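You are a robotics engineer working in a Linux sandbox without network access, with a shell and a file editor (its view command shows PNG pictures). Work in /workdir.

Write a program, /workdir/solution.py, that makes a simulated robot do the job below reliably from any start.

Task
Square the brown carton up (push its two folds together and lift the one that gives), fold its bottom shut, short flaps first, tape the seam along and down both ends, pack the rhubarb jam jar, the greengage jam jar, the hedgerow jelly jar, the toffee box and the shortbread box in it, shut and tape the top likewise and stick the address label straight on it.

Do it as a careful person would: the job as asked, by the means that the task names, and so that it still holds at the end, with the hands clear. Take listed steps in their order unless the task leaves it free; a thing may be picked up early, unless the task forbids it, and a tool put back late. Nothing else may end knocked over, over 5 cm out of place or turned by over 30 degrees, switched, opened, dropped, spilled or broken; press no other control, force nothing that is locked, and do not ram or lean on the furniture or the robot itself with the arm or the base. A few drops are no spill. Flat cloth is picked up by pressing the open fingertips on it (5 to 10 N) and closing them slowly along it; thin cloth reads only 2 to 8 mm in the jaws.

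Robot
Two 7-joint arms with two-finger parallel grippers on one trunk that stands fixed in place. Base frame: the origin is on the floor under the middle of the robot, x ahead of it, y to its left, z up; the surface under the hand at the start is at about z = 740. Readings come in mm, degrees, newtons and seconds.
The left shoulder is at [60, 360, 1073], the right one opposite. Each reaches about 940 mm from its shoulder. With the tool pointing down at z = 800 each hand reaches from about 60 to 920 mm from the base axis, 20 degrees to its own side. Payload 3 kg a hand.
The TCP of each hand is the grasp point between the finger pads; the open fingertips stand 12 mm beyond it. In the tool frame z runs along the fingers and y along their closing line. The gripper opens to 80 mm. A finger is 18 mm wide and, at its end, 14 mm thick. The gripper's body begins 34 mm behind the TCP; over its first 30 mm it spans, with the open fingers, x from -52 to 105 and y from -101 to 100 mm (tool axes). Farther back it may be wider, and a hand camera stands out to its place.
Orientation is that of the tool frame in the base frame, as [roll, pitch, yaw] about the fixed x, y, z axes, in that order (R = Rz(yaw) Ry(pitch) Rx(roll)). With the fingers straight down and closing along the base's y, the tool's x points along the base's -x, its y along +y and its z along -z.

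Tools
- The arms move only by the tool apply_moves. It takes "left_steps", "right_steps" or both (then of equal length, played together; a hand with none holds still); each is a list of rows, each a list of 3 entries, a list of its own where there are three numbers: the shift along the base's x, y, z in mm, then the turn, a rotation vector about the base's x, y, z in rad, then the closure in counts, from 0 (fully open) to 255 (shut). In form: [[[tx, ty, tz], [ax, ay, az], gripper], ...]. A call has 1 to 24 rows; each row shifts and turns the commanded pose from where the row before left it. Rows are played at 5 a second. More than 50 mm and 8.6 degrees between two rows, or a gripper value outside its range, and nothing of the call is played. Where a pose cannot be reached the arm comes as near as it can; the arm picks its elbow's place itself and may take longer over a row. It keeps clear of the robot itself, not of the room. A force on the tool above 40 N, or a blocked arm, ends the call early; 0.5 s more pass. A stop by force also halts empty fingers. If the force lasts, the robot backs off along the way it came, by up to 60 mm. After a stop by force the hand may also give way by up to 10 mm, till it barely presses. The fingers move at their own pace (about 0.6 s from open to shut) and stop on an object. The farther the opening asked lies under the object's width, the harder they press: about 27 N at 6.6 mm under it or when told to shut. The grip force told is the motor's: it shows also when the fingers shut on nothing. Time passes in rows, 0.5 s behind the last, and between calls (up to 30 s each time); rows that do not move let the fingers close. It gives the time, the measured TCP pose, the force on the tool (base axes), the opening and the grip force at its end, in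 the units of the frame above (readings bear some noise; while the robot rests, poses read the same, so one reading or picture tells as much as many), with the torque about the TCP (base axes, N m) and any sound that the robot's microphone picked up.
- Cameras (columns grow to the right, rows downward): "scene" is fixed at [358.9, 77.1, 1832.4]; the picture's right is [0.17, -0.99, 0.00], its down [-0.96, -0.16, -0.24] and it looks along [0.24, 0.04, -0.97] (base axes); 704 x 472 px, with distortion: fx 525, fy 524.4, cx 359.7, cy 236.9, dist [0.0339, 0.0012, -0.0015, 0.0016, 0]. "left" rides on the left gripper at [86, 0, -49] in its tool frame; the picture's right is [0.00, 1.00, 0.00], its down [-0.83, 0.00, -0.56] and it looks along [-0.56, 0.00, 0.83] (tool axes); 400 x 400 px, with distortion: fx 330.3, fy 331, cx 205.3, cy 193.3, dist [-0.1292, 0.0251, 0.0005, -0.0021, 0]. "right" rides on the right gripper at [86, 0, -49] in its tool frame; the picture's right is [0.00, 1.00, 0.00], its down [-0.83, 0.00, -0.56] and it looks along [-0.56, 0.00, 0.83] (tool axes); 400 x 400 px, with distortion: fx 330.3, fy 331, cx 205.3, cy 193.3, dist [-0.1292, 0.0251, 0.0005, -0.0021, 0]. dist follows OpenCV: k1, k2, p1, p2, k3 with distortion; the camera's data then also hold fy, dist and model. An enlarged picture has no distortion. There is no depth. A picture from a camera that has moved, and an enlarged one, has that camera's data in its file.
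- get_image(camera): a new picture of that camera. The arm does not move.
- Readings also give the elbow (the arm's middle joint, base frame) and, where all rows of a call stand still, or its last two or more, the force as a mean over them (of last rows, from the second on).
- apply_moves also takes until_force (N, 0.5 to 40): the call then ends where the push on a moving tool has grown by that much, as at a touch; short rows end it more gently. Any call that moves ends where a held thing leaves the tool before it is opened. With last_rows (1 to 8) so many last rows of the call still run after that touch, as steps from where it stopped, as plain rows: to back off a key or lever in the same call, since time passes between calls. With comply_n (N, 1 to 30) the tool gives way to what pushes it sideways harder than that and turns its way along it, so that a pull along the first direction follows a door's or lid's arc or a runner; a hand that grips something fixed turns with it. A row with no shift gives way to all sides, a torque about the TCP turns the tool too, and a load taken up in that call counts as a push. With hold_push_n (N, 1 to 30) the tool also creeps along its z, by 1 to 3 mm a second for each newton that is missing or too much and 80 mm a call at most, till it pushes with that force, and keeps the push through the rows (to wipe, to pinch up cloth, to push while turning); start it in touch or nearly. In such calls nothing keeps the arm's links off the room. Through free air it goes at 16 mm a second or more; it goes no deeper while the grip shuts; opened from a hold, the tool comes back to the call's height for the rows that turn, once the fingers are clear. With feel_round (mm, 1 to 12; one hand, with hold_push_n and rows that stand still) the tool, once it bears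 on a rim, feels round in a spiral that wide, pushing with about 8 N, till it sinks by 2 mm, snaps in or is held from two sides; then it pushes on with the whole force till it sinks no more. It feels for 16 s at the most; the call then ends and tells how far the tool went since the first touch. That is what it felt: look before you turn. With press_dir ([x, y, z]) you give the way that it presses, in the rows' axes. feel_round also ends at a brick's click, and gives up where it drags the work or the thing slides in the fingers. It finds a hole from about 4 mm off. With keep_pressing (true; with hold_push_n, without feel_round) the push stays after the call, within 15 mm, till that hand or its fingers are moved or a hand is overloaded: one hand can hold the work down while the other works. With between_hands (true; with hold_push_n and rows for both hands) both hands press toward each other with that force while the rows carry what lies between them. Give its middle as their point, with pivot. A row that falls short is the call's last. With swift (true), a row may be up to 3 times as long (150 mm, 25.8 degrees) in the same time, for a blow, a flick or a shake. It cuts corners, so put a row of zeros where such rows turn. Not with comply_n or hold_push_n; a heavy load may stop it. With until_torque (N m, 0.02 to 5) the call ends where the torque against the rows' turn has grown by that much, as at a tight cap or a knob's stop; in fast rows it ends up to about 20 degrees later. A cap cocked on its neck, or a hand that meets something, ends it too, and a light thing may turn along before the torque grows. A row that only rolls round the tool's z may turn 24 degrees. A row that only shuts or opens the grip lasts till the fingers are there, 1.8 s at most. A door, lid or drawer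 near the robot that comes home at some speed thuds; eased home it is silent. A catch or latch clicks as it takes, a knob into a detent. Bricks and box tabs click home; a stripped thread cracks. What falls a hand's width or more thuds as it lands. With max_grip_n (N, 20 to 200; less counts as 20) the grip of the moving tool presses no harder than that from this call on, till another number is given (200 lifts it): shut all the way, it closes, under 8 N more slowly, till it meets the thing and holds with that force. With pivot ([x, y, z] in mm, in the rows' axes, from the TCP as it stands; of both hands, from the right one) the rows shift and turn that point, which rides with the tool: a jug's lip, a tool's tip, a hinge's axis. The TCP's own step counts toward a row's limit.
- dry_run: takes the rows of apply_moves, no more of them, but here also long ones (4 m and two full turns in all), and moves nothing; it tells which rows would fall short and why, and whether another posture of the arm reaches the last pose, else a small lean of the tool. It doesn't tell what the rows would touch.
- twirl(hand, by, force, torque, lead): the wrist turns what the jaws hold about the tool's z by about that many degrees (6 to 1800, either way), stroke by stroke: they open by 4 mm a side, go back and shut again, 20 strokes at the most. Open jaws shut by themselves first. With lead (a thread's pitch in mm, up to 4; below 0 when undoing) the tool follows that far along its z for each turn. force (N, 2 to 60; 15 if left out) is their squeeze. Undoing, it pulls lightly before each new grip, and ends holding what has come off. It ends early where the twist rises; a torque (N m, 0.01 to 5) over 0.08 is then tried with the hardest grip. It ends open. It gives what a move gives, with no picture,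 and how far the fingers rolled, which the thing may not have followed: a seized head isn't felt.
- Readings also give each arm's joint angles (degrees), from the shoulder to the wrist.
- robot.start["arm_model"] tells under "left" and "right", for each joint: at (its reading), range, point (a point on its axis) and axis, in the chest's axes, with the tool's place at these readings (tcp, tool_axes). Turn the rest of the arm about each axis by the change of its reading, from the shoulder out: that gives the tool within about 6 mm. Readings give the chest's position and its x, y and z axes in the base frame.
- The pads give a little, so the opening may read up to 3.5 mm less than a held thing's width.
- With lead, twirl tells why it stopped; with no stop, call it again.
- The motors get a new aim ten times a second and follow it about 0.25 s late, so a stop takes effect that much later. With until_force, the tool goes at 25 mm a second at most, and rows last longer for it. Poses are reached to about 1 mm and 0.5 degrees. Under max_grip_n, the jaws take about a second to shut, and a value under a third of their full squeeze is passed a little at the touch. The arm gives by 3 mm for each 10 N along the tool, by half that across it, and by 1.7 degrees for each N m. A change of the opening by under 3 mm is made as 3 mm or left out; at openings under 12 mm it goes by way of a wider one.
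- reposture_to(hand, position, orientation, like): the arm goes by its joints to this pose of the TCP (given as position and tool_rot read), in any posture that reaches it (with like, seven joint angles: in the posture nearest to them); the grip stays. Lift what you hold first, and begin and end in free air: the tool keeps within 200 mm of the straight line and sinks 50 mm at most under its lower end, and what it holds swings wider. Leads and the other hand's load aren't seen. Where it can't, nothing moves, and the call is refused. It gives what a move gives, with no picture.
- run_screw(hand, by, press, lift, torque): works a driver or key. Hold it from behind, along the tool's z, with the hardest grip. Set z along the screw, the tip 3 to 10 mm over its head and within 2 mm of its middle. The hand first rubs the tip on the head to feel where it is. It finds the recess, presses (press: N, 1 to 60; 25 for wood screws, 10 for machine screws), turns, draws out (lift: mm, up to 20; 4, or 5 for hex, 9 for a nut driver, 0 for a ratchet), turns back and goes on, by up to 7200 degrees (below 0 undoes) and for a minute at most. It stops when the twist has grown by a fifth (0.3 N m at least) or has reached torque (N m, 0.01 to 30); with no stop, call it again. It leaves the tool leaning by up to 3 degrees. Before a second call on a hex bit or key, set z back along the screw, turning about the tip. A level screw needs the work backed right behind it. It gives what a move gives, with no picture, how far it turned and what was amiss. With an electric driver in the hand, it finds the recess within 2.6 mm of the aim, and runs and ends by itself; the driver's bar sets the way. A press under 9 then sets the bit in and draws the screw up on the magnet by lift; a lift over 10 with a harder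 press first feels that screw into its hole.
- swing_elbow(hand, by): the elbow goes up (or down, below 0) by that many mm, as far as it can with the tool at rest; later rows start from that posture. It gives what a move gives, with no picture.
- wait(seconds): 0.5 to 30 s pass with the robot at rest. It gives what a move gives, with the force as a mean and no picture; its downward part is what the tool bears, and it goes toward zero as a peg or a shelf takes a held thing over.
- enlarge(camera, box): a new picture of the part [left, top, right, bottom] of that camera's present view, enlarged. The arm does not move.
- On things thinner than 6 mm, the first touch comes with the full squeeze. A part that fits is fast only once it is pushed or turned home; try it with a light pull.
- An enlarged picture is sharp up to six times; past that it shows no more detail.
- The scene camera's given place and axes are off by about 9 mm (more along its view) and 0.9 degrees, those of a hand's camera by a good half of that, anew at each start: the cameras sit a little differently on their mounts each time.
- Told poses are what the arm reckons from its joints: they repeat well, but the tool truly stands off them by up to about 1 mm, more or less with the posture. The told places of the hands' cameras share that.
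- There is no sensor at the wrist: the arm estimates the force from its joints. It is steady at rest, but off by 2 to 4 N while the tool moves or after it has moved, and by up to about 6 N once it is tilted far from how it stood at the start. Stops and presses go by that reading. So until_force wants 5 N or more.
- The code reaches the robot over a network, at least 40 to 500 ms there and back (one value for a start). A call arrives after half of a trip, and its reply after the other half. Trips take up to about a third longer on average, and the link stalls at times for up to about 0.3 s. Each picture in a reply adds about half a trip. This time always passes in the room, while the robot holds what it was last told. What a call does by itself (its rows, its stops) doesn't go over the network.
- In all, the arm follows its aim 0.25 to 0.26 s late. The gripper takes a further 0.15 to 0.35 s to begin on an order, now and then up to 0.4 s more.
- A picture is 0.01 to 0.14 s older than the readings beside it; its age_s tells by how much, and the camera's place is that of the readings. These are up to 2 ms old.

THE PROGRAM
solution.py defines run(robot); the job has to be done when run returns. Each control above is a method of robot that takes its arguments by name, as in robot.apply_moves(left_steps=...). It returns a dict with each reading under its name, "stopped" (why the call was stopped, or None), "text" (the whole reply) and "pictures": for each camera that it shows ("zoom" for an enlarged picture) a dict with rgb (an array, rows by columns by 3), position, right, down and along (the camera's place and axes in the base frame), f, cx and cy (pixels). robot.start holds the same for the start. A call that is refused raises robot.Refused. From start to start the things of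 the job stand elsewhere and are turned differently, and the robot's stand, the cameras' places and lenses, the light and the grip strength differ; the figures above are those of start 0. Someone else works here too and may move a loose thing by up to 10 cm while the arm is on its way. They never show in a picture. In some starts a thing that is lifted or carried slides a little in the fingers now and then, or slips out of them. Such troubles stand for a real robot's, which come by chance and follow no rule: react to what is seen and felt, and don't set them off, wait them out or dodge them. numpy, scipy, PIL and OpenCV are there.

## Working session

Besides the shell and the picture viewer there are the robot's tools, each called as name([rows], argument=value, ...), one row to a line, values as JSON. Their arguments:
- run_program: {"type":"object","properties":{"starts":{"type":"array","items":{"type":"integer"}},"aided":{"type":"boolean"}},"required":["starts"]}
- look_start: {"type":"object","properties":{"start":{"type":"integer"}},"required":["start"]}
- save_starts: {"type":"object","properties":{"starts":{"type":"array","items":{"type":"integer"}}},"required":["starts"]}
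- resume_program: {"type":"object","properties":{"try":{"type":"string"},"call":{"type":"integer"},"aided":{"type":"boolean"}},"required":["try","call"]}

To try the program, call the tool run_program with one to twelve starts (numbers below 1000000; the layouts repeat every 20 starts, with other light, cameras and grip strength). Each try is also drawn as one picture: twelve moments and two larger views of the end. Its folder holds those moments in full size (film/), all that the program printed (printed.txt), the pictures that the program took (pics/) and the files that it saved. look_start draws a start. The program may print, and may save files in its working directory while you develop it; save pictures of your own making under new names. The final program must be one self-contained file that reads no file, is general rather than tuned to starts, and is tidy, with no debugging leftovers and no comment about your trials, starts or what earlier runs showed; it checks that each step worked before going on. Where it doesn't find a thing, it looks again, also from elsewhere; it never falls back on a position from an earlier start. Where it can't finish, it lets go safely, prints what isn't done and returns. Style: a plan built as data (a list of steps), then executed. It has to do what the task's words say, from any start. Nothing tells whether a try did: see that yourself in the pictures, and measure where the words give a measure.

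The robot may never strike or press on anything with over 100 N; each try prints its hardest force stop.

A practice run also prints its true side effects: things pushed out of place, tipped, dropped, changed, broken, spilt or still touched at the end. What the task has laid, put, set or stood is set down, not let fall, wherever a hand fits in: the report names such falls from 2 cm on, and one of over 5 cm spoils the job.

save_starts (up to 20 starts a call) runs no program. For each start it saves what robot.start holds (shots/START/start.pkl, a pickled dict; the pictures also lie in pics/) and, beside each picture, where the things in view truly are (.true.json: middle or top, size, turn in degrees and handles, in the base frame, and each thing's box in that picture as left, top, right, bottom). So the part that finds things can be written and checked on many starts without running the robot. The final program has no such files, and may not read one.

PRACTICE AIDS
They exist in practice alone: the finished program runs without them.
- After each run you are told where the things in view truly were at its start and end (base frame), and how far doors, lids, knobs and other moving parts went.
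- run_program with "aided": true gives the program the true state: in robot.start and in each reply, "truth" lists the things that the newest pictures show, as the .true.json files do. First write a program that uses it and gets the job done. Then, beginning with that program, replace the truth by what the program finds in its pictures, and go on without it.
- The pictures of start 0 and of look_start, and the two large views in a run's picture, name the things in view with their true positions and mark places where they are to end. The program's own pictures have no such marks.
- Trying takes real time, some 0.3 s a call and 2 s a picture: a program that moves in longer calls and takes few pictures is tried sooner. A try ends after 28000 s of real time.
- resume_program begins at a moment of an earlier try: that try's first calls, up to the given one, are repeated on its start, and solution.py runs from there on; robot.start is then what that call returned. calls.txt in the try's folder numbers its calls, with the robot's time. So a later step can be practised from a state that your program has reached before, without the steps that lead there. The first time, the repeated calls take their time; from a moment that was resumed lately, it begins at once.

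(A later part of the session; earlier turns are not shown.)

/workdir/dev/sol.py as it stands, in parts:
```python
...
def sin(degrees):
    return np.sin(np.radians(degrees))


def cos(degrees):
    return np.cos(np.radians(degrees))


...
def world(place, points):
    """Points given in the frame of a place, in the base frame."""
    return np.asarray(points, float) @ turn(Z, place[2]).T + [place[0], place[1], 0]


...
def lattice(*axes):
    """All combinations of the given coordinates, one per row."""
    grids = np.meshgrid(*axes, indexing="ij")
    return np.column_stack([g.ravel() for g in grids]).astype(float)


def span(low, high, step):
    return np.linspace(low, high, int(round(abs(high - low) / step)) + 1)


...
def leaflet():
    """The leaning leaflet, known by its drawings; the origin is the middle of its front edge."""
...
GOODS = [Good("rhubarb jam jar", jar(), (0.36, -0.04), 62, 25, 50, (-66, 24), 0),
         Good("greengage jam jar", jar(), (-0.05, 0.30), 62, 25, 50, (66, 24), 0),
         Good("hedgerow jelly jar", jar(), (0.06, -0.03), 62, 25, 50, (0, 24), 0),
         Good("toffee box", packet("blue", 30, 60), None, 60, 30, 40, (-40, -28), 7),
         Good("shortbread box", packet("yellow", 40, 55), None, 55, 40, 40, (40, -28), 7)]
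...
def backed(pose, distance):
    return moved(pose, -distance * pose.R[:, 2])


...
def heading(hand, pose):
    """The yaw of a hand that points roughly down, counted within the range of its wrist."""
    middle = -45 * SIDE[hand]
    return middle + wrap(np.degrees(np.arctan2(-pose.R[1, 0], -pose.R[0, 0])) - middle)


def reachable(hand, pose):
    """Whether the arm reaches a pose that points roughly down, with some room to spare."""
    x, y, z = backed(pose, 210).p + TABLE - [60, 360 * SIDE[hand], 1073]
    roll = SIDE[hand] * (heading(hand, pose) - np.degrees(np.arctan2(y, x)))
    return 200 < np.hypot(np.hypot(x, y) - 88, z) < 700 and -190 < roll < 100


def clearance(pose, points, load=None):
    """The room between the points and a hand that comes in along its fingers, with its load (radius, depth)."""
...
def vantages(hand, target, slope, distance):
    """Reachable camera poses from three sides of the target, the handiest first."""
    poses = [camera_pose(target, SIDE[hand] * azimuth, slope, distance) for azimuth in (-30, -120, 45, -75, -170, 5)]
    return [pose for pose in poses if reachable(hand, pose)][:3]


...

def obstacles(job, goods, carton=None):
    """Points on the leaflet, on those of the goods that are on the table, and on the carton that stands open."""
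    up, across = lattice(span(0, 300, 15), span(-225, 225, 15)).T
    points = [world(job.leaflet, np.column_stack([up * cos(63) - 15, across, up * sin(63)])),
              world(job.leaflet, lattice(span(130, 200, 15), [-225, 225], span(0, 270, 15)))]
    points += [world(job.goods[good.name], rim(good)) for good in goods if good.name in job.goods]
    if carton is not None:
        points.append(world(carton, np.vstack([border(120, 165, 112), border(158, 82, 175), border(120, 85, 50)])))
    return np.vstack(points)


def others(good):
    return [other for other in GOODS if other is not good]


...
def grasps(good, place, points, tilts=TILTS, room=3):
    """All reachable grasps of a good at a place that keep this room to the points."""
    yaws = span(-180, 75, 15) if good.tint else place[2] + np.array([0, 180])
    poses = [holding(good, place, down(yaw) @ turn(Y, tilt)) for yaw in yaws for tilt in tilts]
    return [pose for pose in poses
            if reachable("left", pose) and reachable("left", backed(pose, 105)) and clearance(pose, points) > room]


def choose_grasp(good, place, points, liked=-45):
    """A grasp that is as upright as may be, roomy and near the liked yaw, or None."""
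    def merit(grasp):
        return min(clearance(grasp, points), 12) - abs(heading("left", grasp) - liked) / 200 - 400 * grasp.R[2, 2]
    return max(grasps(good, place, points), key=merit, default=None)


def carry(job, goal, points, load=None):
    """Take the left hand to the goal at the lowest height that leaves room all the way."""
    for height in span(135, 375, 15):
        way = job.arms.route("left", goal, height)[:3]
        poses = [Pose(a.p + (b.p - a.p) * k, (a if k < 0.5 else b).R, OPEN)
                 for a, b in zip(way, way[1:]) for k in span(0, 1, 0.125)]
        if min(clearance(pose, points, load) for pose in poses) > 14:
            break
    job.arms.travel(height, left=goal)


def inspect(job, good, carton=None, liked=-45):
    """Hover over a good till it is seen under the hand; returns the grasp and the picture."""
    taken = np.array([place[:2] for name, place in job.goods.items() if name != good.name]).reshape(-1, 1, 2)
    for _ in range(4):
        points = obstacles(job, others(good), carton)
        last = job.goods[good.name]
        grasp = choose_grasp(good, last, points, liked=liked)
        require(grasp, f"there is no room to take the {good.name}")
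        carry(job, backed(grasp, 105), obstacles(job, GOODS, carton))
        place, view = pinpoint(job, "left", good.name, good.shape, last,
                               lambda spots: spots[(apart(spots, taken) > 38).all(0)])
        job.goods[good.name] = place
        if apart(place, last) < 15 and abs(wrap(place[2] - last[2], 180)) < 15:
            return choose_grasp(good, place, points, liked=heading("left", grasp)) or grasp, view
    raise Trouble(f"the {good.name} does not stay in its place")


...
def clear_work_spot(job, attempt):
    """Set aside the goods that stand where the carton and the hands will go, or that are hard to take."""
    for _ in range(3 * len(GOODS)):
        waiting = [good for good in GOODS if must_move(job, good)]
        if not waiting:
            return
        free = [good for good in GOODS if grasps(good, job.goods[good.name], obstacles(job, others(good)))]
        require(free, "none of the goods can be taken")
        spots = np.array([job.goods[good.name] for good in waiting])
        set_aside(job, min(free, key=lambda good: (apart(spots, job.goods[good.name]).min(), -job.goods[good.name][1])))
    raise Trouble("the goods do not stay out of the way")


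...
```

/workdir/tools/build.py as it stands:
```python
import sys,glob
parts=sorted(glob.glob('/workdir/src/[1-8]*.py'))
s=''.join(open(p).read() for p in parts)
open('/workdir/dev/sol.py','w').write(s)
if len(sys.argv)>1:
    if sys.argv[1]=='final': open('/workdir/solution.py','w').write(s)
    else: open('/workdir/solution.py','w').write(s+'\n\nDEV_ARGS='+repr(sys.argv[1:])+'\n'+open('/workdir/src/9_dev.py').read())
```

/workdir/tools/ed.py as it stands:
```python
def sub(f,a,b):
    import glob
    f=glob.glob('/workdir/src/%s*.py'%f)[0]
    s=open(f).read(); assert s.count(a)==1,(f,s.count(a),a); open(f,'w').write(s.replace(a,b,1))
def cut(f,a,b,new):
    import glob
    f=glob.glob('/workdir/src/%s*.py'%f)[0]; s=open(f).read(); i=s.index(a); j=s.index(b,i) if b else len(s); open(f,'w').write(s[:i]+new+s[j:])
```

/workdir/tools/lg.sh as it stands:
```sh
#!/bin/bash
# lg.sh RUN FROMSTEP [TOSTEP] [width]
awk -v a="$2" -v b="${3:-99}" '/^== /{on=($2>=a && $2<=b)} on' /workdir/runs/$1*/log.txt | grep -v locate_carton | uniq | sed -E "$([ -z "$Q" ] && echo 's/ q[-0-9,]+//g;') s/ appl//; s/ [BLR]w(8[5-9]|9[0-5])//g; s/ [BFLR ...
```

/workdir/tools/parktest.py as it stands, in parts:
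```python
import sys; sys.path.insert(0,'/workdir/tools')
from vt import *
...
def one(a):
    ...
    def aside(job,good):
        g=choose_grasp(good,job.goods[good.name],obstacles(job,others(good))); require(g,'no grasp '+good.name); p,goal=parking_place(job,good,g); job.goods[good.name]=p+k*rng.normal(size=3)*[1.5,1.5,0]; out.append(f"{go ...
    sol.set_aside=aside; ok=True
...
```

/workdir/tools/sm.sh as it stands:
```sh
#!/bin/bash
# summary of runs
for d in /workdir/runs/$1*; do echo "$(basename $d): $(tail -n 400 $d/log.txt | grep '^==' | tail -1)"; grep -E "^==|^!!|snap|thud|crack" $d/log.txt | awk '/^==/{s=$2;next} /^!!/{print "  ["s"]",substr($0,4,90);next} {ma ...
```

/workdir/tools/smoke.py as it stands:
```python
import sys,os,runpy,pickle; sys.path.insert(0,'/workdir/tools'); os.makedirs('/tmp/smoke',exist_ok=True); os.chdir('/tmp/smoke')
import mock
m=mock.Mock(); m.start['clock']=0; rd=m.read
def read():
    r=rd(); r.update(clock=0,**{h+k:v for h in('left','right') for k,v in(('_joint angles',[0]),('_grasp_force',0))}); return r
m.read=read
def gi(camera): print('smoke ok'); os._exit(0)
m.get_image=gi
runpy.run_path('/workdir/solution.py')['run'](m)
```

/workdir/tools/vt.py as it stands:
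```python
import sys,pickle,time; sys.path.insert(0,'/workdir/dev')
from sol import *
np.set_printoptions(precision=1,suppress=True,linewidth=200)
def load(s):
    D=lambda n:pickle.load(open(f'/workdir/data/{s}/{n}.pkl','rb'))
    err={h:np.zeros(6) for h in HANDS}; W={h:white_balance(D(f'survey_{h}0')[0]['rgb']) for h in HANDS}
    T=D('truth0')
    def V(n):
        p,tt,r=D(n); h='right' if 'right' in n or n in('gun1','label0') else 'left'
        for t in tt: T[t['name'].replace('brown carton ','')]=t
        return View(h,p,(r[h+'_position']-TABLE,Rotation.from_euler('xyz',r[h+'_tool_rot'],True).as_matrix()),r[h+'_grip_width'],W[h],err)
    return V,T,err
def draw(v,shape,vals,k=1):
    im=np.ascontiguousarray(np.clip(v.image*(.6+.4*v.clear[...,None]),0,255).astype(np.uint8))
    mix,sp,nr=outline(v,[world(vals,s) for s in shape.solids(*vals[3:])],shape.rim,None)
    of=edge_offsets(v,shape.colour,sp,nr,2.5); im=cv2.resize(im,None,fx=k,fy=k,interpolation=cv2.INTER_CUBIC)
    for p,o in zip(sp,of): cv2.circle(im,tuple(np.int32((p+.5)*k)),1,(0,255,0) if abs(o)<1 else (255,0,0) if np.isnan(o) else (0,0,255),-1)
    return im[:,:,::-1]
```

```bash
cd /workdir && cat tools/ed.py && cat > /tmp/e1.py <<'E'
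import sys; sys.path.insert(0,'/workdir/tools')
from ed import *
sub('40','''def reachable(hand, pose):
    """Whether the arm reaches a pose that points roughly down, with some room to spare."""''','''def reachable(hand, pose, spare=3):
    """Whether the arm reaches a pose that points roughly down, with this much to spare."""''')
sub('40','''    return 200 < np.hypot(np.hypot(x, y) - 88, z) < 700 and -190 < roll < 100''',
'''    return abs(np.hypot(np.hypot(x, y) - 88, z) - 450) < 253 - spare and abs(roll + 45) < 148 - spare''')
sub('55','''def obstacles(job, goods, carton=None):
    """Points on the leaflet, on those of the goods that are on the table, and on the carton that stands open."""
    up, across = lattice(span(0, 300, 15), span(-225, 225, 15)).T
    points = [world(job.leaflet, np.column_stack([up * cos(63) - 15, across, up * sin(63)])),
              world(job.leaflet, lattice(span(130, 200, 15), [-225, 225], span(0, 270, 15)))]''',
'''def obstacles(job, goods, carton=None, margin=15):
    """Points round the leaflet, on those of the goods that are on the table, and on the carton that stands open."""
    half = 210 + margin
    up, across = lattice(span(0, 300, 15), span(-half, half, 15)).T
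    points = [world(job.leaflet, np.column_stack([up * cos(63) - margin, across, up * sin(63)])),
              world(job.leaflet, lattice(span(130, 200, 15), [-half, half], span(0, 270, 15)))]''')
sub('55','''    return [pose for pose in poses
            if reachable("left", pose) and reachable("left", backed(pose, 105)) and clearance(pose, points) > room]''',
'''    return [pose for pose in poses if reachable("left", pose, room) and reachable("left", backed(pose, 105), room)
            and clearance(pose, points) > room]''')
cut('55','def choose_grasp','def carry','''def choose_grasp(job, good, carton=None, liked=-45):
    """A grasp that is as upright as may be, roomy and near the liked yaw, or None; at a pinch, close to the leaflet."""
    for margin in (15, 5, -5):
        points = obstacles(job, others(good), carton, margin)
        poses = grasps(good, job.goods[good.name], points)
        if poses:
            return max(poses, key=lambda grasp: min(clearance(grasp, points), 12) - 400 * grasp.R[2, 2]
                       - abs(heading("left", grasp) - liked) / 200)
    return None


''')
sub('55','''        points = obstacles(job, others(good), carton)
        last = job.goods[good.name]
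        grasp = choose_grasp(good, last, points, liked=liked)
''','''        last, grasp = job.goods[good.name], choose_grasp(job, good, carton, liked)
''')
sub('55','''choose_grasp(good, place, points, liked=heading("left", grasp)) or grasp, view''','''choose_grasp(job, good, carton, heading("left", grasp)) or grasp, view''')
sub('55','''        free = [good for good in GOODS if grasps(good, job.goods[good.name], obstacles(job, others(good)))]''','''        free = [good for good in GOODS if choose_grasp(job, good)]''')
E
python3 /tmp/e1.py && sed -i 's/choose_grasp(good,job.goods\[good.name\],obstacles(job,others(good)))/choose_grasp(job,good)/' tools/parktest.py && python3 tools/build.py && time OMP_NUM_THREADS=1 python3 tools/parktest.py 8 2>&1 | cut -c1-200
```

```text
def sub(f,a,b):
    import glob
    f=glob.glob('/workdir/src/%s*.py'%f)[0]
    s=open(f).read(); assert s.count(a)==1,(f,s.count(a),a); open(f,'w').write(s.replace(a,b,1))
def cut(f,a,b,new):
    import glob
    f=glob.glob('/workdir/src/%s*.py'%f)[0]; s=open(f).read(); i=s.index(a); j=s.index(b,i) if b else len(s); open(f,'w').write(s[:i]+new+s[j:])
159 160 moves [ 0  0  0 41 76 42  0  0  0  0  0  0  0  0  0  0  1]
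5 6 tab 308 451 [500.  21.] [512. 110.] t562,377 g436,371 r670,305 h790,281 r670,305 r670,305 r670,305 r676,305 r676,305 r676,305 r676,305 r676,305 r676,305 r676,305 r676,305 THE GOODS DO NOT STAY OUT
real	2m14.890s
user	3m58.024s
sys	0m5.704s
```

```bash
cd /workdir && sed -i 's/for margin in (15, 5, -5):/for margin in (15, 5, -5, -20):/' src/55_goods.py && python3 tools/build.py tries=2 && timeout 300 python3 -u tools/smoke.py | tail -3
```

```text
smoke ok
```

run_program(starts=[0,4,5,1], aided=true)

```text
start 0: the program ran to its end; ended at 1093 s after 450 calls; force stops 0; side effects: none; picture: runs/061_start0/film.png
truly, at the start (base frame, mm): brown carton middle [576.0, 115.0, 742.0], turned -75.0 degrees; rhubarb jam jar middle [629.0, 390.0, 771.0], turned -165.0 degrees; brown carton inside top [533.0, 103.0, 823.0], turned -75.0 degrees; greengage jam jar middle [727.0, 374.0, 771.0], turned -154.0 degrees; hedgerow jelly jar middle [596.0, 306.0, 771.0], turned 161.0 degrees; toffee box middle [701.0, 473.0, 770.0], turned -24.0 degrees; shortbread box middle [837.0, 418.0, 767.0], turned 154.0 degrees; address label middle [735.0, -370.0, 815.0], turned -90.0 degrees; brown carton back wall middle [617.0, -40.0, 751.0], turned to 178.0 degrees (shut 90.0, open 0.0); brown carton back top flap middle [705.0, -16.0, 751.0], turned to 0.0 degrees (shut 90.0, open 0.0); brown carton back bottom flap middle [529.0, -63.0, 751.0], turned to 0.0 degrees (shut 90.0, open 0.0); red tape gun middle [688.0, -204.0, 769.0], turned -2.0 degrees; brown carton front top flap middle [664.0, 138.0, 742.0], turned to 0.0 degrees (shut 90.0, open 0.0); brown carton left wall middle [567.0, 149.0, 748.0], turned to 2.0 degrees (shut 90.0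, open 0.0); brown carton left top flap middle [651.0, 171.0, 748.0], turned to 0.0 degrees (shut 90.0, open 0.0); brown carton front bottom flap middle [488.0, 91.0, 742.0], turned to 0.0 degrees (shut 90.0, open 0.0)
truly, at the end (base frame, mm): brown carton middle [531.0, 190.0, 792.0], turned 10.0 degrees; address label middle [556.0, 73.0, 845.0], turned -80.0 degrees; brown carton front top flap middle [538.0, 150.0, 843.0], turned to 90.2 degrees (shut 90.0, open 0.0); brown carton left top flap middle [472.0, 98.0, 839.0], turned to 89.9 degrees (shut 90.0, open 0.0); brown carton right top flap middle [622.0, 121.0, 839.0], turned to 89.9 degrees (shut 90.0, open 0.0); brown carton left wall middle [432.0, 90.0, 792.0], turned to 88.4 degrees (shut 90.0, open 0.0); brown carton back top flap middle [556.0, 69.0, 843.0], turned to 90.1 degrees (shut 90.0, open 0.0)
truly, parts that move: brown carton back wall turns from 90 (shut) to 0 (open) degrees: 178 at the start, 50 to 178 on the way, 91.6 at the end; brown carton back top flap turns from 90 (shut) to 0 (open) degrees: 0 at the start, -139.3 to 90.3 on the way, 90.1 at the end; brown carton back bottom flap turns from 90 (shut) to 0 (open) degrees: 0 at the start, -0.2 to 90.3 on the way, 90 at the end; brown carton front top flap turns from 90 (shut) to 0 (open) degrees: 0 at the start, -138.7 to 90.3 on the way, 90.2 at the end; brown carton left wall turns from 90 (shut) to 0 (open) degrees: 2 at the start, 2 to 130 on the way, 88.4 at the end; brown carton left top flap turns from 90 (shut) to 0 (open) degrees: 0 at the start, -25 to 106.4 on the way, 89.9 at the end; brown carton front bottom flap turns from 90 (shut) to 0 (open) degrees: 0 at the start, 0 to 90.3 on the way, 90 at the end; brown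 carton left bottom flap turns from 90 (shut) to 0 (open) degrees: 0 at the start, 0 to 142.1 on the way, 89.7 at the end
pack the toffee box: the toffee box is not between the fingers
The carton is packed, taped and labelled.

start 4: the program ran to its end; ended at 1567 s after 625 calls; force stops 0; side effects: none; picture: runs/061_start4/film.png
truly, at the start (base frame, mm): brown carton middle [516.0, 91.0, 742.0], turned -96.0 degrees; rhubarb jam jar middle [542.0, 274.0, 771.0], turned -104.0 degrees; brown carton inside top [472.0, 95.0, 823.0], turned -96.0 degrees; greengage jam jar middle [466.0, 291.0, 771.0], turned -173.0 degrees; hedgerow jelly jar middle [782.0, 313.0, 771.0], turned -8.0 degrees; toffee box middle [758.0, 396.0, 770.0], turned -68.0 degrees; shortbread box middle [668.0, 318.0, 767.0], turned -9.0 degrees; address label middle [635.0, -420.0, 815.0], turned -90.0 degrees; brown carton back top flap middle [590.0, -78.0, 751.0], turned to 0.0 degrees (shut 90.0, open 0.0); brown carton back wall middle [499.0, -68.0, 751.0], turned to 178.0 degrees (shut 90.0, open 0.0); brown carton front top flap middle [607.0, 81.0, 742.0], turned to 0.0 degrees (shut 90.0, open 0.0); brown carton left top flap middle [607.0, 116.0, 748.0], turned to 0.0 degrees (shut 90.0, open 0.0); carton leaflet middle [881.0, -103.0, 873.0], turned -81.0 degrees; brown carton left wall middle [520.0, 126.0, 748.0], turned to 2.0 degrees (shut 90.0, open 0.0); red tape gun middle [572.0, -269.0, 769.0], turned 3.0 degrees; brown carton left bottom flap middle [433.0, 135.0, 748.0], turned to 0.0 degrees (shut 90.0, open 0.0)
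truly, at the end (base frame, mm): brown carton middle [532.0, 178.0, 792.0], turned 12.0 degrees; address label middle [560.0, 62.0, 845.0], turned -77.0 degrees; brown carton front top flap middle [541.0, 138.0, 843.0], turned to 90.2 degrees (shut 90.0, open 0.0); red tape gun middle [574.0, -283.0, 769.0], turned 1.0 degrees; label feeder middle [661.0, -420.0, 777.0], turned -90.0 degrees; brown carton left top flap middle [477.0, 83.0, 839.0], turned to 89.9 degrees (shut 90.0, open 0.0); brown carton right top flap middle [626.0, 114.0, 839.0], turned to 89.9 degrees (shut 90.0, open 0.0); brown carton back top flap middle [562.0, 59.0, 843.0], turned to 90.1 degrees (shut 90.0, open 0.0); brown carton left wall middle [437.0, 74.0, 792.0], turned to 88.6 degrees (shut 90.0, open 0.0)
truly, parts that move: brown carton back top flap turns from 90 (shut) to 0 (open) degrees: 0 at the start, -139.5 to 90.3 on the way, 90.1 at the end; brown carton back wall turns from 90 (shut) to 0 (open) degrees: 178 at the start, 50 to 178 on the way, 91.4 at the end; brown carton front top flap turns from 90 (shut) to 0 (open) degrees: 0 at the start, -139.5 to 90.3 on the way, 90.2 at the end; brown carton left top flap turns from 90 (shut) to 0 (open) degrees: 0 at the start, -25.5 to 107.5 on the way, 89.9 at the end; brown carton left wall turns from 90 (shut) to 0 (open) degrees: 2 at the start, 2 to 130 on the way, 88.6 at the end; brown carton left bottom flap turns from 90 (shut) to 0 (open) degrees: 0 at the start, 0 to 143.1 on the way, 89.7 at the end; brown carton back bottom flap turns from 90 (shut) to 0 (open) degrees: 0 at the start, -0.1 to 90.3 on the way, 90 at the end; brown carton front bottom flap turns from 90 (shut) to 0 (open) degrees: 0 at the start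, 0 to 90.3 on the way, 90 at the end
clear the work spot: stopped in row 4 (left hand): the held thing left the tool; the commanded pose is now the
clear the work spot: the greengage jam jar is not between the fingers
check the bottom tape: the tape does not run the whole way
tape the bottom: the roller does not meet the carton where it should
tape the bottom: the roller does not meet the carton where it should
The carton is packed, taped and labelled.

start 5: the program ran to its end; ended at 313 s after 162 calls; force stops 0; side effects: none; picture: runs/061_start5/film.png
truly, at the start (base frame, mm): brown carton middle [508.0, 84.0, 742.0], turned -92.0 degrees; rhubarb jam jar middle [602.0, 257.0, 771.0], turned -16.0 degrees; brown carton inside top [464.0, 85.0, 823.0], turned -92.0 degrees; greengage jam jar middle [487.0, 269.0, 771.0], turned -22.0 degrees; hedgerow jelly jar middle [709.0, 107.0, 771.0], turned 73.0 degrees; toffee box middle [558.0, 355.0, 770.0], turned 26.0 degrees; shortbread box middle [709.0, 211.0, 767.0], turned 69.0 degrees; address label middle [536.0, -475.0, 815.0], turned -92.0 degrees; brown carton back wall middle [503.0, -76.0, 751.0], turned to 178.0 degrees (shut 90.0, open 0.0); brown carton back bottom flap middle [412.0, -73.0, 751.0], turned to 0.0 degrees (shut 90.0, open 0.0); brown carton back top flap middle [594.0, -79.0, 751.0], turned to 0.0 degrees (shut 90.0, open 0.0); brown carton front bottom flap middle [417.0, 86.0, 742.0], turned to 0.0 degrees (shut 90.0, open 0.0); brown carton left wall middle [509.0, 119.0, 748.0], turned to 2.0 degrees (shut 90.0, open 0.0); brown carton left bottom flap middle [422.0, 121.0, 748.0], turned to 0.0 degrees (shut 90.0, open 0.0); brown carton front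 top flap middle [600.0, 81.0, 742.0], turned to 0.0 degrees (shut 90.0, open 0.0); brown carton left top flap middle [597.0, 116.0, 748.0], turned to 0.0 degrees (shut 90.0, open 0.0)
truly, at the end (base frame, mm): brown carton middle [420.0, 8.0, 871.0], turned -90.0 degrees; rhubarb jam jar middle [696.0, 305.0, 771.0], turned -16.0 degrees; brown carton inside top [502.0, 7.0, 916.0], turned -90.0 degrees; greengage jam jar middle [439.0, 371.0, 771.0], turned -22.0 degrees; hedgerow jelly jar middle [785.0, 305.0, 771.0], turned 164.0 degrees; toffee box middle [558.0, 379.0, 770.0], turned 90.0 degrees; shortbread box middle [780.0, 244.0, 767.0], turned 0.0 degrees; address label middle [536.0, -475.0, 815.0], turned -92.0 degrees; brown carton left bottom flap middle [502.0, 124.0, 959.0], turned to 0.0 degrees (shut 90.0, open 0.0); brown carton right bottom flap middle [501.0, -109.0, 959.0], turned to 0.0 degrees (shut 90.0, open 0.0); label feeder middle [562.0, -476.0, 777.0], turned -92.0 degrees; red tape gun middle [526.0, -333.0, 769.0], turned -3.0 degrees; brown carton left wall middle [502.0, 124.0, 871.0], turned to 90.2 degrees (shut 90.0, open 0.0); brown carton right wall middle [501.0, -109.0, 871.0], turned to 90.2 degrees (shut 90.0, open 0.0); brown carton front bottom flap middle [420.0, 8.0, 963.0], turned to 0.5 degrees (shut 90.0, open 0.0); brown carton left top flap middle [502.0, 124.0, 784.0], turned to 0.0 degrees (shut 90.0, open 0.0)
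truly, parts that move: brown carton back wall turns from 90 (shut) to 0 (open) degrees: 178 at the start, 50 to 178 on the way, 89.8 at the end; brown carton back bottom flap turns from 90 (shut) to 0 (open) degrees: 0 at the start, 0 to 0 on the way, 0 at the end; brown carton back top flap turns from 90 (shut) to 0 (open) degrees: 0 at the start, -0.2 to 0 on the way, -0.2 at the end; brown carton front bottom flap turns from 90 (shut) to 0 (open) degrees: 0 at the start, 0 to 0.6 on the way, 0.5 at the end; brown carton left wall turns from 90 (shut) to 0 (open) degrees: 2 at the start, 2 to 130 on the way, 90.2 at the end; brown carton left bottom flap turns from 90 (shut) to 0 (open) degrees: 0 at the start, 0 to 0.1 on the way, 0 at the end; brown carton front top flap turns from 90 (shut) to 0 (open) degrees: 0 at the start, 0 to 0.8 on the way, 0.8 at the end; brown carton left top flap turns from 90 (shut) to 0 (open) degrees: 0 at the start, 0 to 0 on the way, 0 at the end
stand it bottom up: the carton does not stand open on its end
stand it bottom up: the carton does not look as it should
Not done: stand it bottom up; fold the short bottom flaps; swing the seam into line; fold the long bottom flap

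start 1: the program ran to its end; ended at 598 s after 268 calls; force stops 6, the hardest at 40 N; side effects: none; picture: runs/061_start1/film.png
truly, at the start (base frame, mm): brown carton middle [640.0, 162.0, 742.0], turned -90.0 degrees; rhubarb jam jar middle [594.0, 357.0, 771.0], turned -98.0 degrees; brown carton inside top [596.0, 162.0, 823.0], turned -90.0 degrees; greengage jam jar middle [315.0, 459.0, 771.0], turned 161.0 degrees; hedgerow jelly jar middle [414.0, 37.0, 771.0], turned 115.0 degrees; toffee box middle [432.0, 256.0, 770.0], turned 162.0 degrees; shortbread box middle [735.0, 351.0, 767.0], turned 132.0 degrees; address label middle [569.0, -377.0, 815.0], turned -90.0 degrees; brown carton back wall middle [641.0, 2.0, 751.0], turned to 178.0 degrees (shut 90.0, open 0.0); brown carton back bottom flap middle [550.0, 1.0, 751.0], turned to 0.0 degrees (shut 90.0, open 0.0); red tape gun middle [544.0, -187.0, 769.0], turned 17.0 degrees; brown carton back top flap middle [733.0, 3.0, 751.0], turned to 0.0 degrees (shut 90.0, open 0.0); carton leaflet middle [882.0, 63.0, 873.0], turned -93.0 degrees; brown carton left bottom flap middle [552.0, 196.0, 748.0], turned to 0.0 degrees (shut 90.0, open 0.0); brown carton front bottom flap middle [549.0, 161.0, 742.0], turned to 0.0 degrees (shut 90.0, open 0.0); brown carton left wall middle [640.0, 197.0, 748.0], turned to 2.0 degrees (shut 90.0, open 0.0)
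truly, at the end (base frame, mm): brown carton middle [548.0, 197.0, 871.0], turned 179.0 degrees; rhubarb jam jar middle [647.0, 409.0, 771.0], turned -98.0 degrees; brown carton inside top [546.0, 115.0, 916.0], turned 179.0 degrees; shortbread box middle [743.0, 354.0, 767.0], turned 131.0 degrees; address label middle [569.0, -377.0, 815.0], turned -90.0 degrees; brown carton front bottom flap middle [547.0, 164.0, 946.0], turned to 53.3 degrees (shut 90.0, open 0.0); brown carton right bottom flap middle [468.0, 116.0, 919.0], turned to 88.2 degrees (shut 90.0, open 0.0); brown carton right wall middle [427.0, 118.0, 871.0], turned to 88.8 degrees (shut 90.0, open 0.0); label feeder middle [595.0, -377.0, 777.0], turned -90.0 degrees; brown carton back bottom flap middle [541.0, 66.0, 946.0], turned to 53.3 degrees (shut 90.0, open 0.0); brown carton left bottom flap middle [620.0, 114.0, 919.0], turned to 88.2 degrees (shut 90.0, open 0.0); brown carton front top flap middle [548.0, 196.0, 780.0], turned to 1.0 degrees (shut 90.0, open 0.0); red tape gun middle [545.0, -198.0, 769.0], turned 17.0 degrees; brown carton right top flap middle [427.0, 118.0, 784.0], turned to 0.0 degrees (shut 90.0, open 0.0); brown carton back wall middle [541.0, 33.0, 871.0], turned to 91.2 degrees (shut 90.0, open 0.0)
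truly, parts that move: brown carton back wall turns from 90 (shut) to 0 (open) degrees: 178 at the start, 49.9 to 178 on the way, 91.2 at the end; brown carton back bottom flap turns from 90 (shut) to 0 (open) degrees: 0 at the start, -0.1 to 90.3 on the way, 53.3 at the end; brown carton back top flap turns from 90 (shut) to 0 (open) degrees: 0 at the start, 0 to 0.6 on the way, 0.1 at the end; brown carton left bottom flap turns from 90 (shut) to 0 (open) degrees: 0 at the start, 0 to 143.3 on the way, 88.2 at the end; brown carton front bottom flap turns from 90 (shut) to 0 (open) degrees: 0 at the start, 0 to 90.3 on the way, 53.3 at the end; brown carton left wall turns from 90 (shut) to 0 (open) degrees: 2 at the start, 2 to 130.1 on the way, 88.9 at the end; brown carton front top flap turns from 90 (shut) to 0 (open) degrees: 0 at the start, 0 to 1.1 on the way, 1 at the end; brown carton left top flap turns from 90 (shut) to 0 (open) degrees: 0 at the start, 0 to 0 on the way, 0 at the end
clear the work spot: stopped in row 5 (left hand): the held thing left the tool; the commanded pose is now the
square the carton up: stopped in row 11 (right hand): the force on the tool changed by as much as was asked; t
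tape the bottom: stopped in row 7 (right hand): the force on the tool passed its limit at 40 N (the readings a
tape the bottom: stopped in row 7 (right hand): the force on the tool passed its limit at 40 N (the readings a
tape the bottom: stopped in row 7 (right hand): the force on the tool passed its limit at 40 N (the readings a
tape the bottom: stopped in row 7 (right hand): the force on the tool passed its limit at 40 N (the readings a
tape the bottom: stopped in row 7 (right hand): the force on the tool passed its limit at 40 N (the readings a
tape the bottom: stopped in row 7 (right hand): the force on the tool passed its limit at 40 N (the readings a
Not done: tape the bottom; put the tape gun back; check the bottom tape; turn the carton upright; spread the t
```

View /workdir/runs/061_start0/film.png

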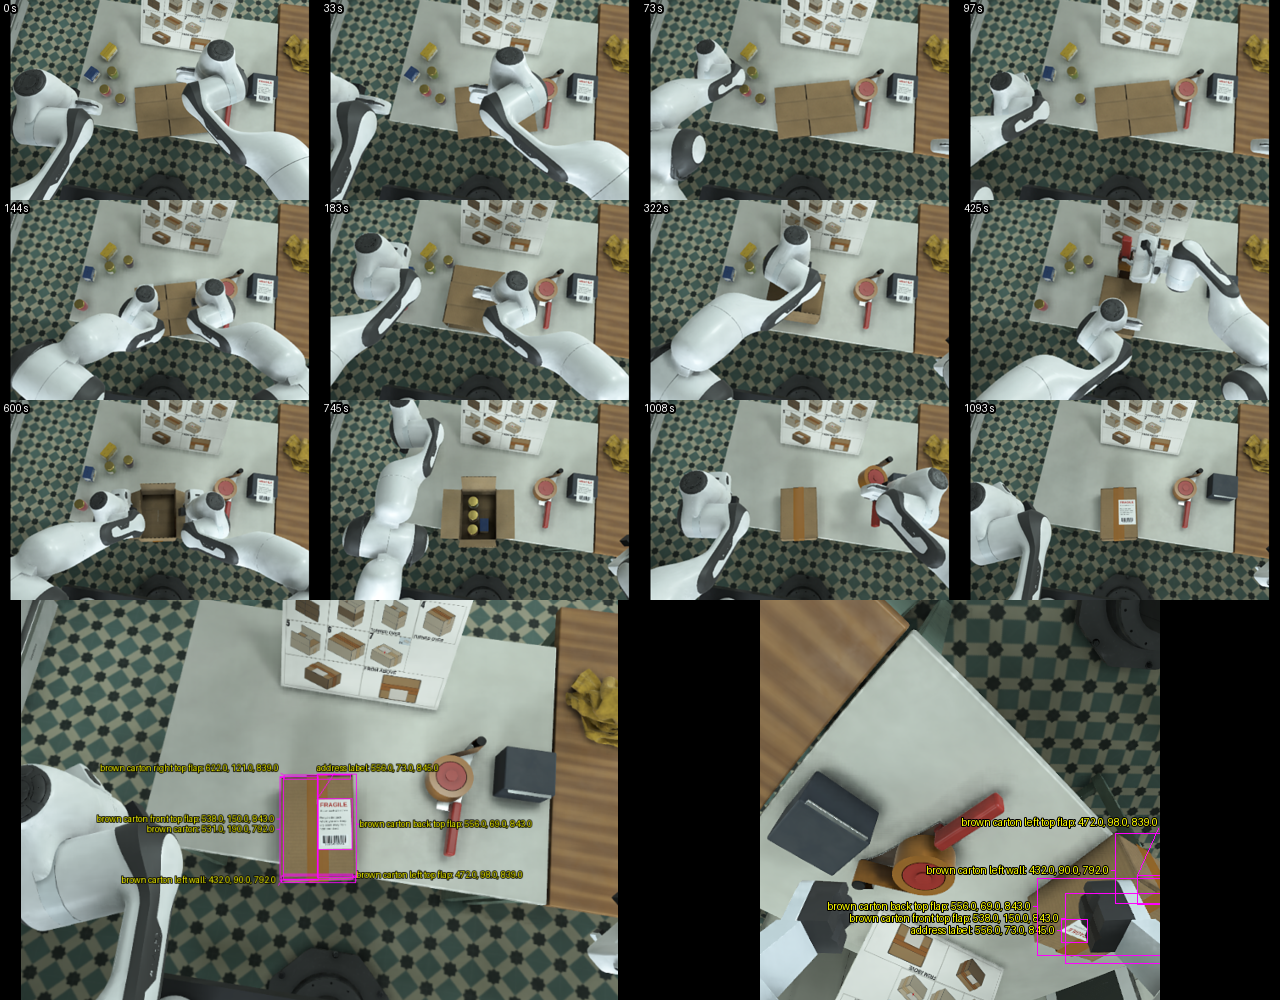

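```bash
cd /workdir; tools/sm.sh 061; tools/lg.sh 061_start0 26 28 230
```

```text
061_start0: == 28 clear the hands @449 t=1088 
  [19] pack the toffee box: the toffee box is not between the fingers
  [23] 384 tape_seam:1324 rip, snap, rip, rip
  [23] 401 tape_seam:1340 rip, snap, rip
  [23] 402 tape_seam:1343 rip, snap
  [28] The carton is packed, taped and labelled.
061_start1: == 11 tape the bottom @255 t=574 AGAIN
  [4] clear the work spot: stopped in row 5 (left hand): the held thing left the tool; the comma
  [6] square the carton up: stopped in row 11 (right hand): the force on the tool changed by as 
  [11] tape the bottom: stopped in row 7 (right hand): the force on the tool passed its limit at 
  [11] tape the bottom: stopped in row 7 (right hand): the force on the tool passed its limit at 
  [11] tape the bottom: stopped in row 7 (right hand): the force on the tool passed its limit at 
  [11] tape the bottom: stopped in row 7 (right hand): the force on the tool passed its limit at 
  [11] tape the bottom: stopped in row 7 (right hand): the force on the tool passed its limit at 
  [11] tape the bottom: stopped in row 7 (right hand): the force on the tool passed its limit at 
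  [11] Not done: tape the bottom; put the tape gun back; check the bottom tape; turn the carton u
061_start4: == 28 clear the hands @624 t=1562 
  [4] clear the work spot: stopped in row 4 (left hand): the held thing left the tool; the comma
  [4] clear the work spot: the greengage jam jar is not between the fingers
  [13] check the bottom tape: the tape does not run the whole way
  [11] tape the bottom: the roller does not meet the carton where it should
  [11] 282 free_hand:1481 snap
  [11] tape the bottom: the roller does not meet the carton where it should
  [11] 335 free_hand:1481 snap
  [23] 558 tape_seam:1324 snap, rip, rip
  [23] 576 tape_seam:1340 rip, snap, rip
  [23] 577 tape_seam:1343 rip, rip, snap
  [28] The carton is packed, taped and labelled.
061_start5: == 7 stand it bottom up @142 t=289 AGAIN
  [7] stand it bottom up: the carton does not stand open on its end
  [7] stand it bottom up: the carton does not look as it should
  [7] Not done: stand it bottom up; fold the short bottom flaps; swing the seam into line; fold 
== 26 stick the label on @424 t=1036 
425 stick_label:1397 |r 730,-353,232 F-5,0,0 w80 (531,190,792 y10.0 t90) Bt90 Ft90 Lt90 Rt90 
 fit white [ 733. -371.4 0. ] -> [ 734.7 -368.5 0. ] [100]
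427 stick_label:1404 repo |r 665,-369,240 F-2,0,0 w80 (531,190,792 y10.0 t90) Bt90 Ft90 Lt90 Rt90 
428 stick_label:1405 |r 689,-368,88 F-2,1,0 w50 (531,190,792 y10.0 t90) Bt90 Ft90 Lt90 Rt90 
429 stick_label:1406 |r 696,-368,111 F-5,1,2 w50 (531,190,792 y10.0 t90) Bt90 Ft90 Lt90 Rt90 
430 stick_label:1407 |r 698,-368,111 F-2,1,0 w0 <addr 3,-28,50 t2> (531,190,792 y10.0 t90) Bt90 Ft90 Lt90 Rt90 
431 stick_label:1408 |r 724,-368,230 F-2,-0,-0 w0 (531,190,792 y10.0 t90) Bt90 Ft90 Lt90 Rt90 
432 stick_label:1412 |r 724,-368,290 F-1,-1,1 w0 (531,190,792 y10.0 t90) Bt90 Ft90 Lt90 Rt90 
433 stick_label:1413 repo |r 526,70,289 F-2,2,0 w0 (531,190,792 y10.0 t90) Bt90 Ft90 Lt90 Rt90 
434 stick_label:1414 |r 527,70,185 F-2,0,1 w0 (531,190,792 y10.0 t90) Bt90 Ft90 Lt90 Rt90 
435 stick_label:1415 |r 507,67,138 F-1,-1,6 w0 <addr 2,-30,50 t0> (531,190,792 y10.0 t90) Bt90 Ft90 Lt90 Rt90 
436 stick_label:1417 |r 508,67,138 F-1,0,0 w12 (531,190,792 y10.0 t90) Bt90 Ft90 Lt90 Rt90 
437 stick_label:1418 |r 485,62,136 F-2,1,1 w12 (531,190,792 y10.0 t90) Bt90 Ft90 Lt90 Rt90 
438 stick_label:1419 |r 465,59,196 F-1,1,0 w12 (531,190,792 y10.0 t90) Bt90 Ft90 Lt90 Rt90 
439 stick_label:1422 |r 591,82,140 F-2,0,0 w9 (531,190,792 y10.0 t90) Bt90 Ft90 Lt90 Rt90 
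440 stick_label:1423 |r 592,81,119 F-4,-2,9 w9 (531,190,792 y10.0 t90) Bt90 Ft90 Lt90 Rt90 
441 stick_label:1424 |r 592,81,140 F-1,-0,0 w9 (531,190,792 y10.0 t90) Bt90 Ft90 Lt90 Rt90 
442 stick_label:1422 |r 554,74,140 F-0,-1,1 w9 (531,190,792 y10.0 t90) Bt90 Ft90 Lt90 Rt90 
443 stick_label:1423 |r 554,75,120 F-4,-3,12 w9 (531,190,792 y10.0 t90) Bt90 Ft90 Lt90 Rt90 
444 stick_label:1424 |r 554,74,140 F-2,-0,-0 w9 (531,190,792 y10.0 t90) Bt90 Ft90 Lt90 Rt90 
445 stick_label:1422 |r 516,68,140 F-1,-0,1 w9 (531,190,792 y10.0 t90) Bt90 Ft90 Lt90 Rt90 
446 stick_label:1423 |r 517,68,119 F-1,-6,10 w9 (531,190,792 y10.0 t90) Bt90 Ft90 Lt90 Rt90 
447 stick_label:1424 |r 517,68,140 F-2,-1,0 w9 (531,190,792 y10.0 t90) Bt90 Ft90 Lt90 Rt90 
 est [546.2 112. 10. ]
== 27 check the label @447 t=1085 
448 check_label:1430 |r 549,59,279 F-4,1,0 w80 (531,190,792 y10.0 t90) Bt90 Ft90 Lt90 Rt90 
 fit white [554.3 73.1 9. ] -> [555.7 74.6 10. ] [100]
 est [546.2 112. 10. ]
== 28 clear the hands @449 t=1088 
450 clear_hands:1441 |l 430,400,360 F-2,1,0 w80 |r 427,-398,358 F-2,-1,-0 w80 (531,190,792 y10.0 t90) Bt90 Ft90 Lt90 Rt90 
 est [546.2 112. 10. ]
!! The carton is packed, taped and labelled.
```

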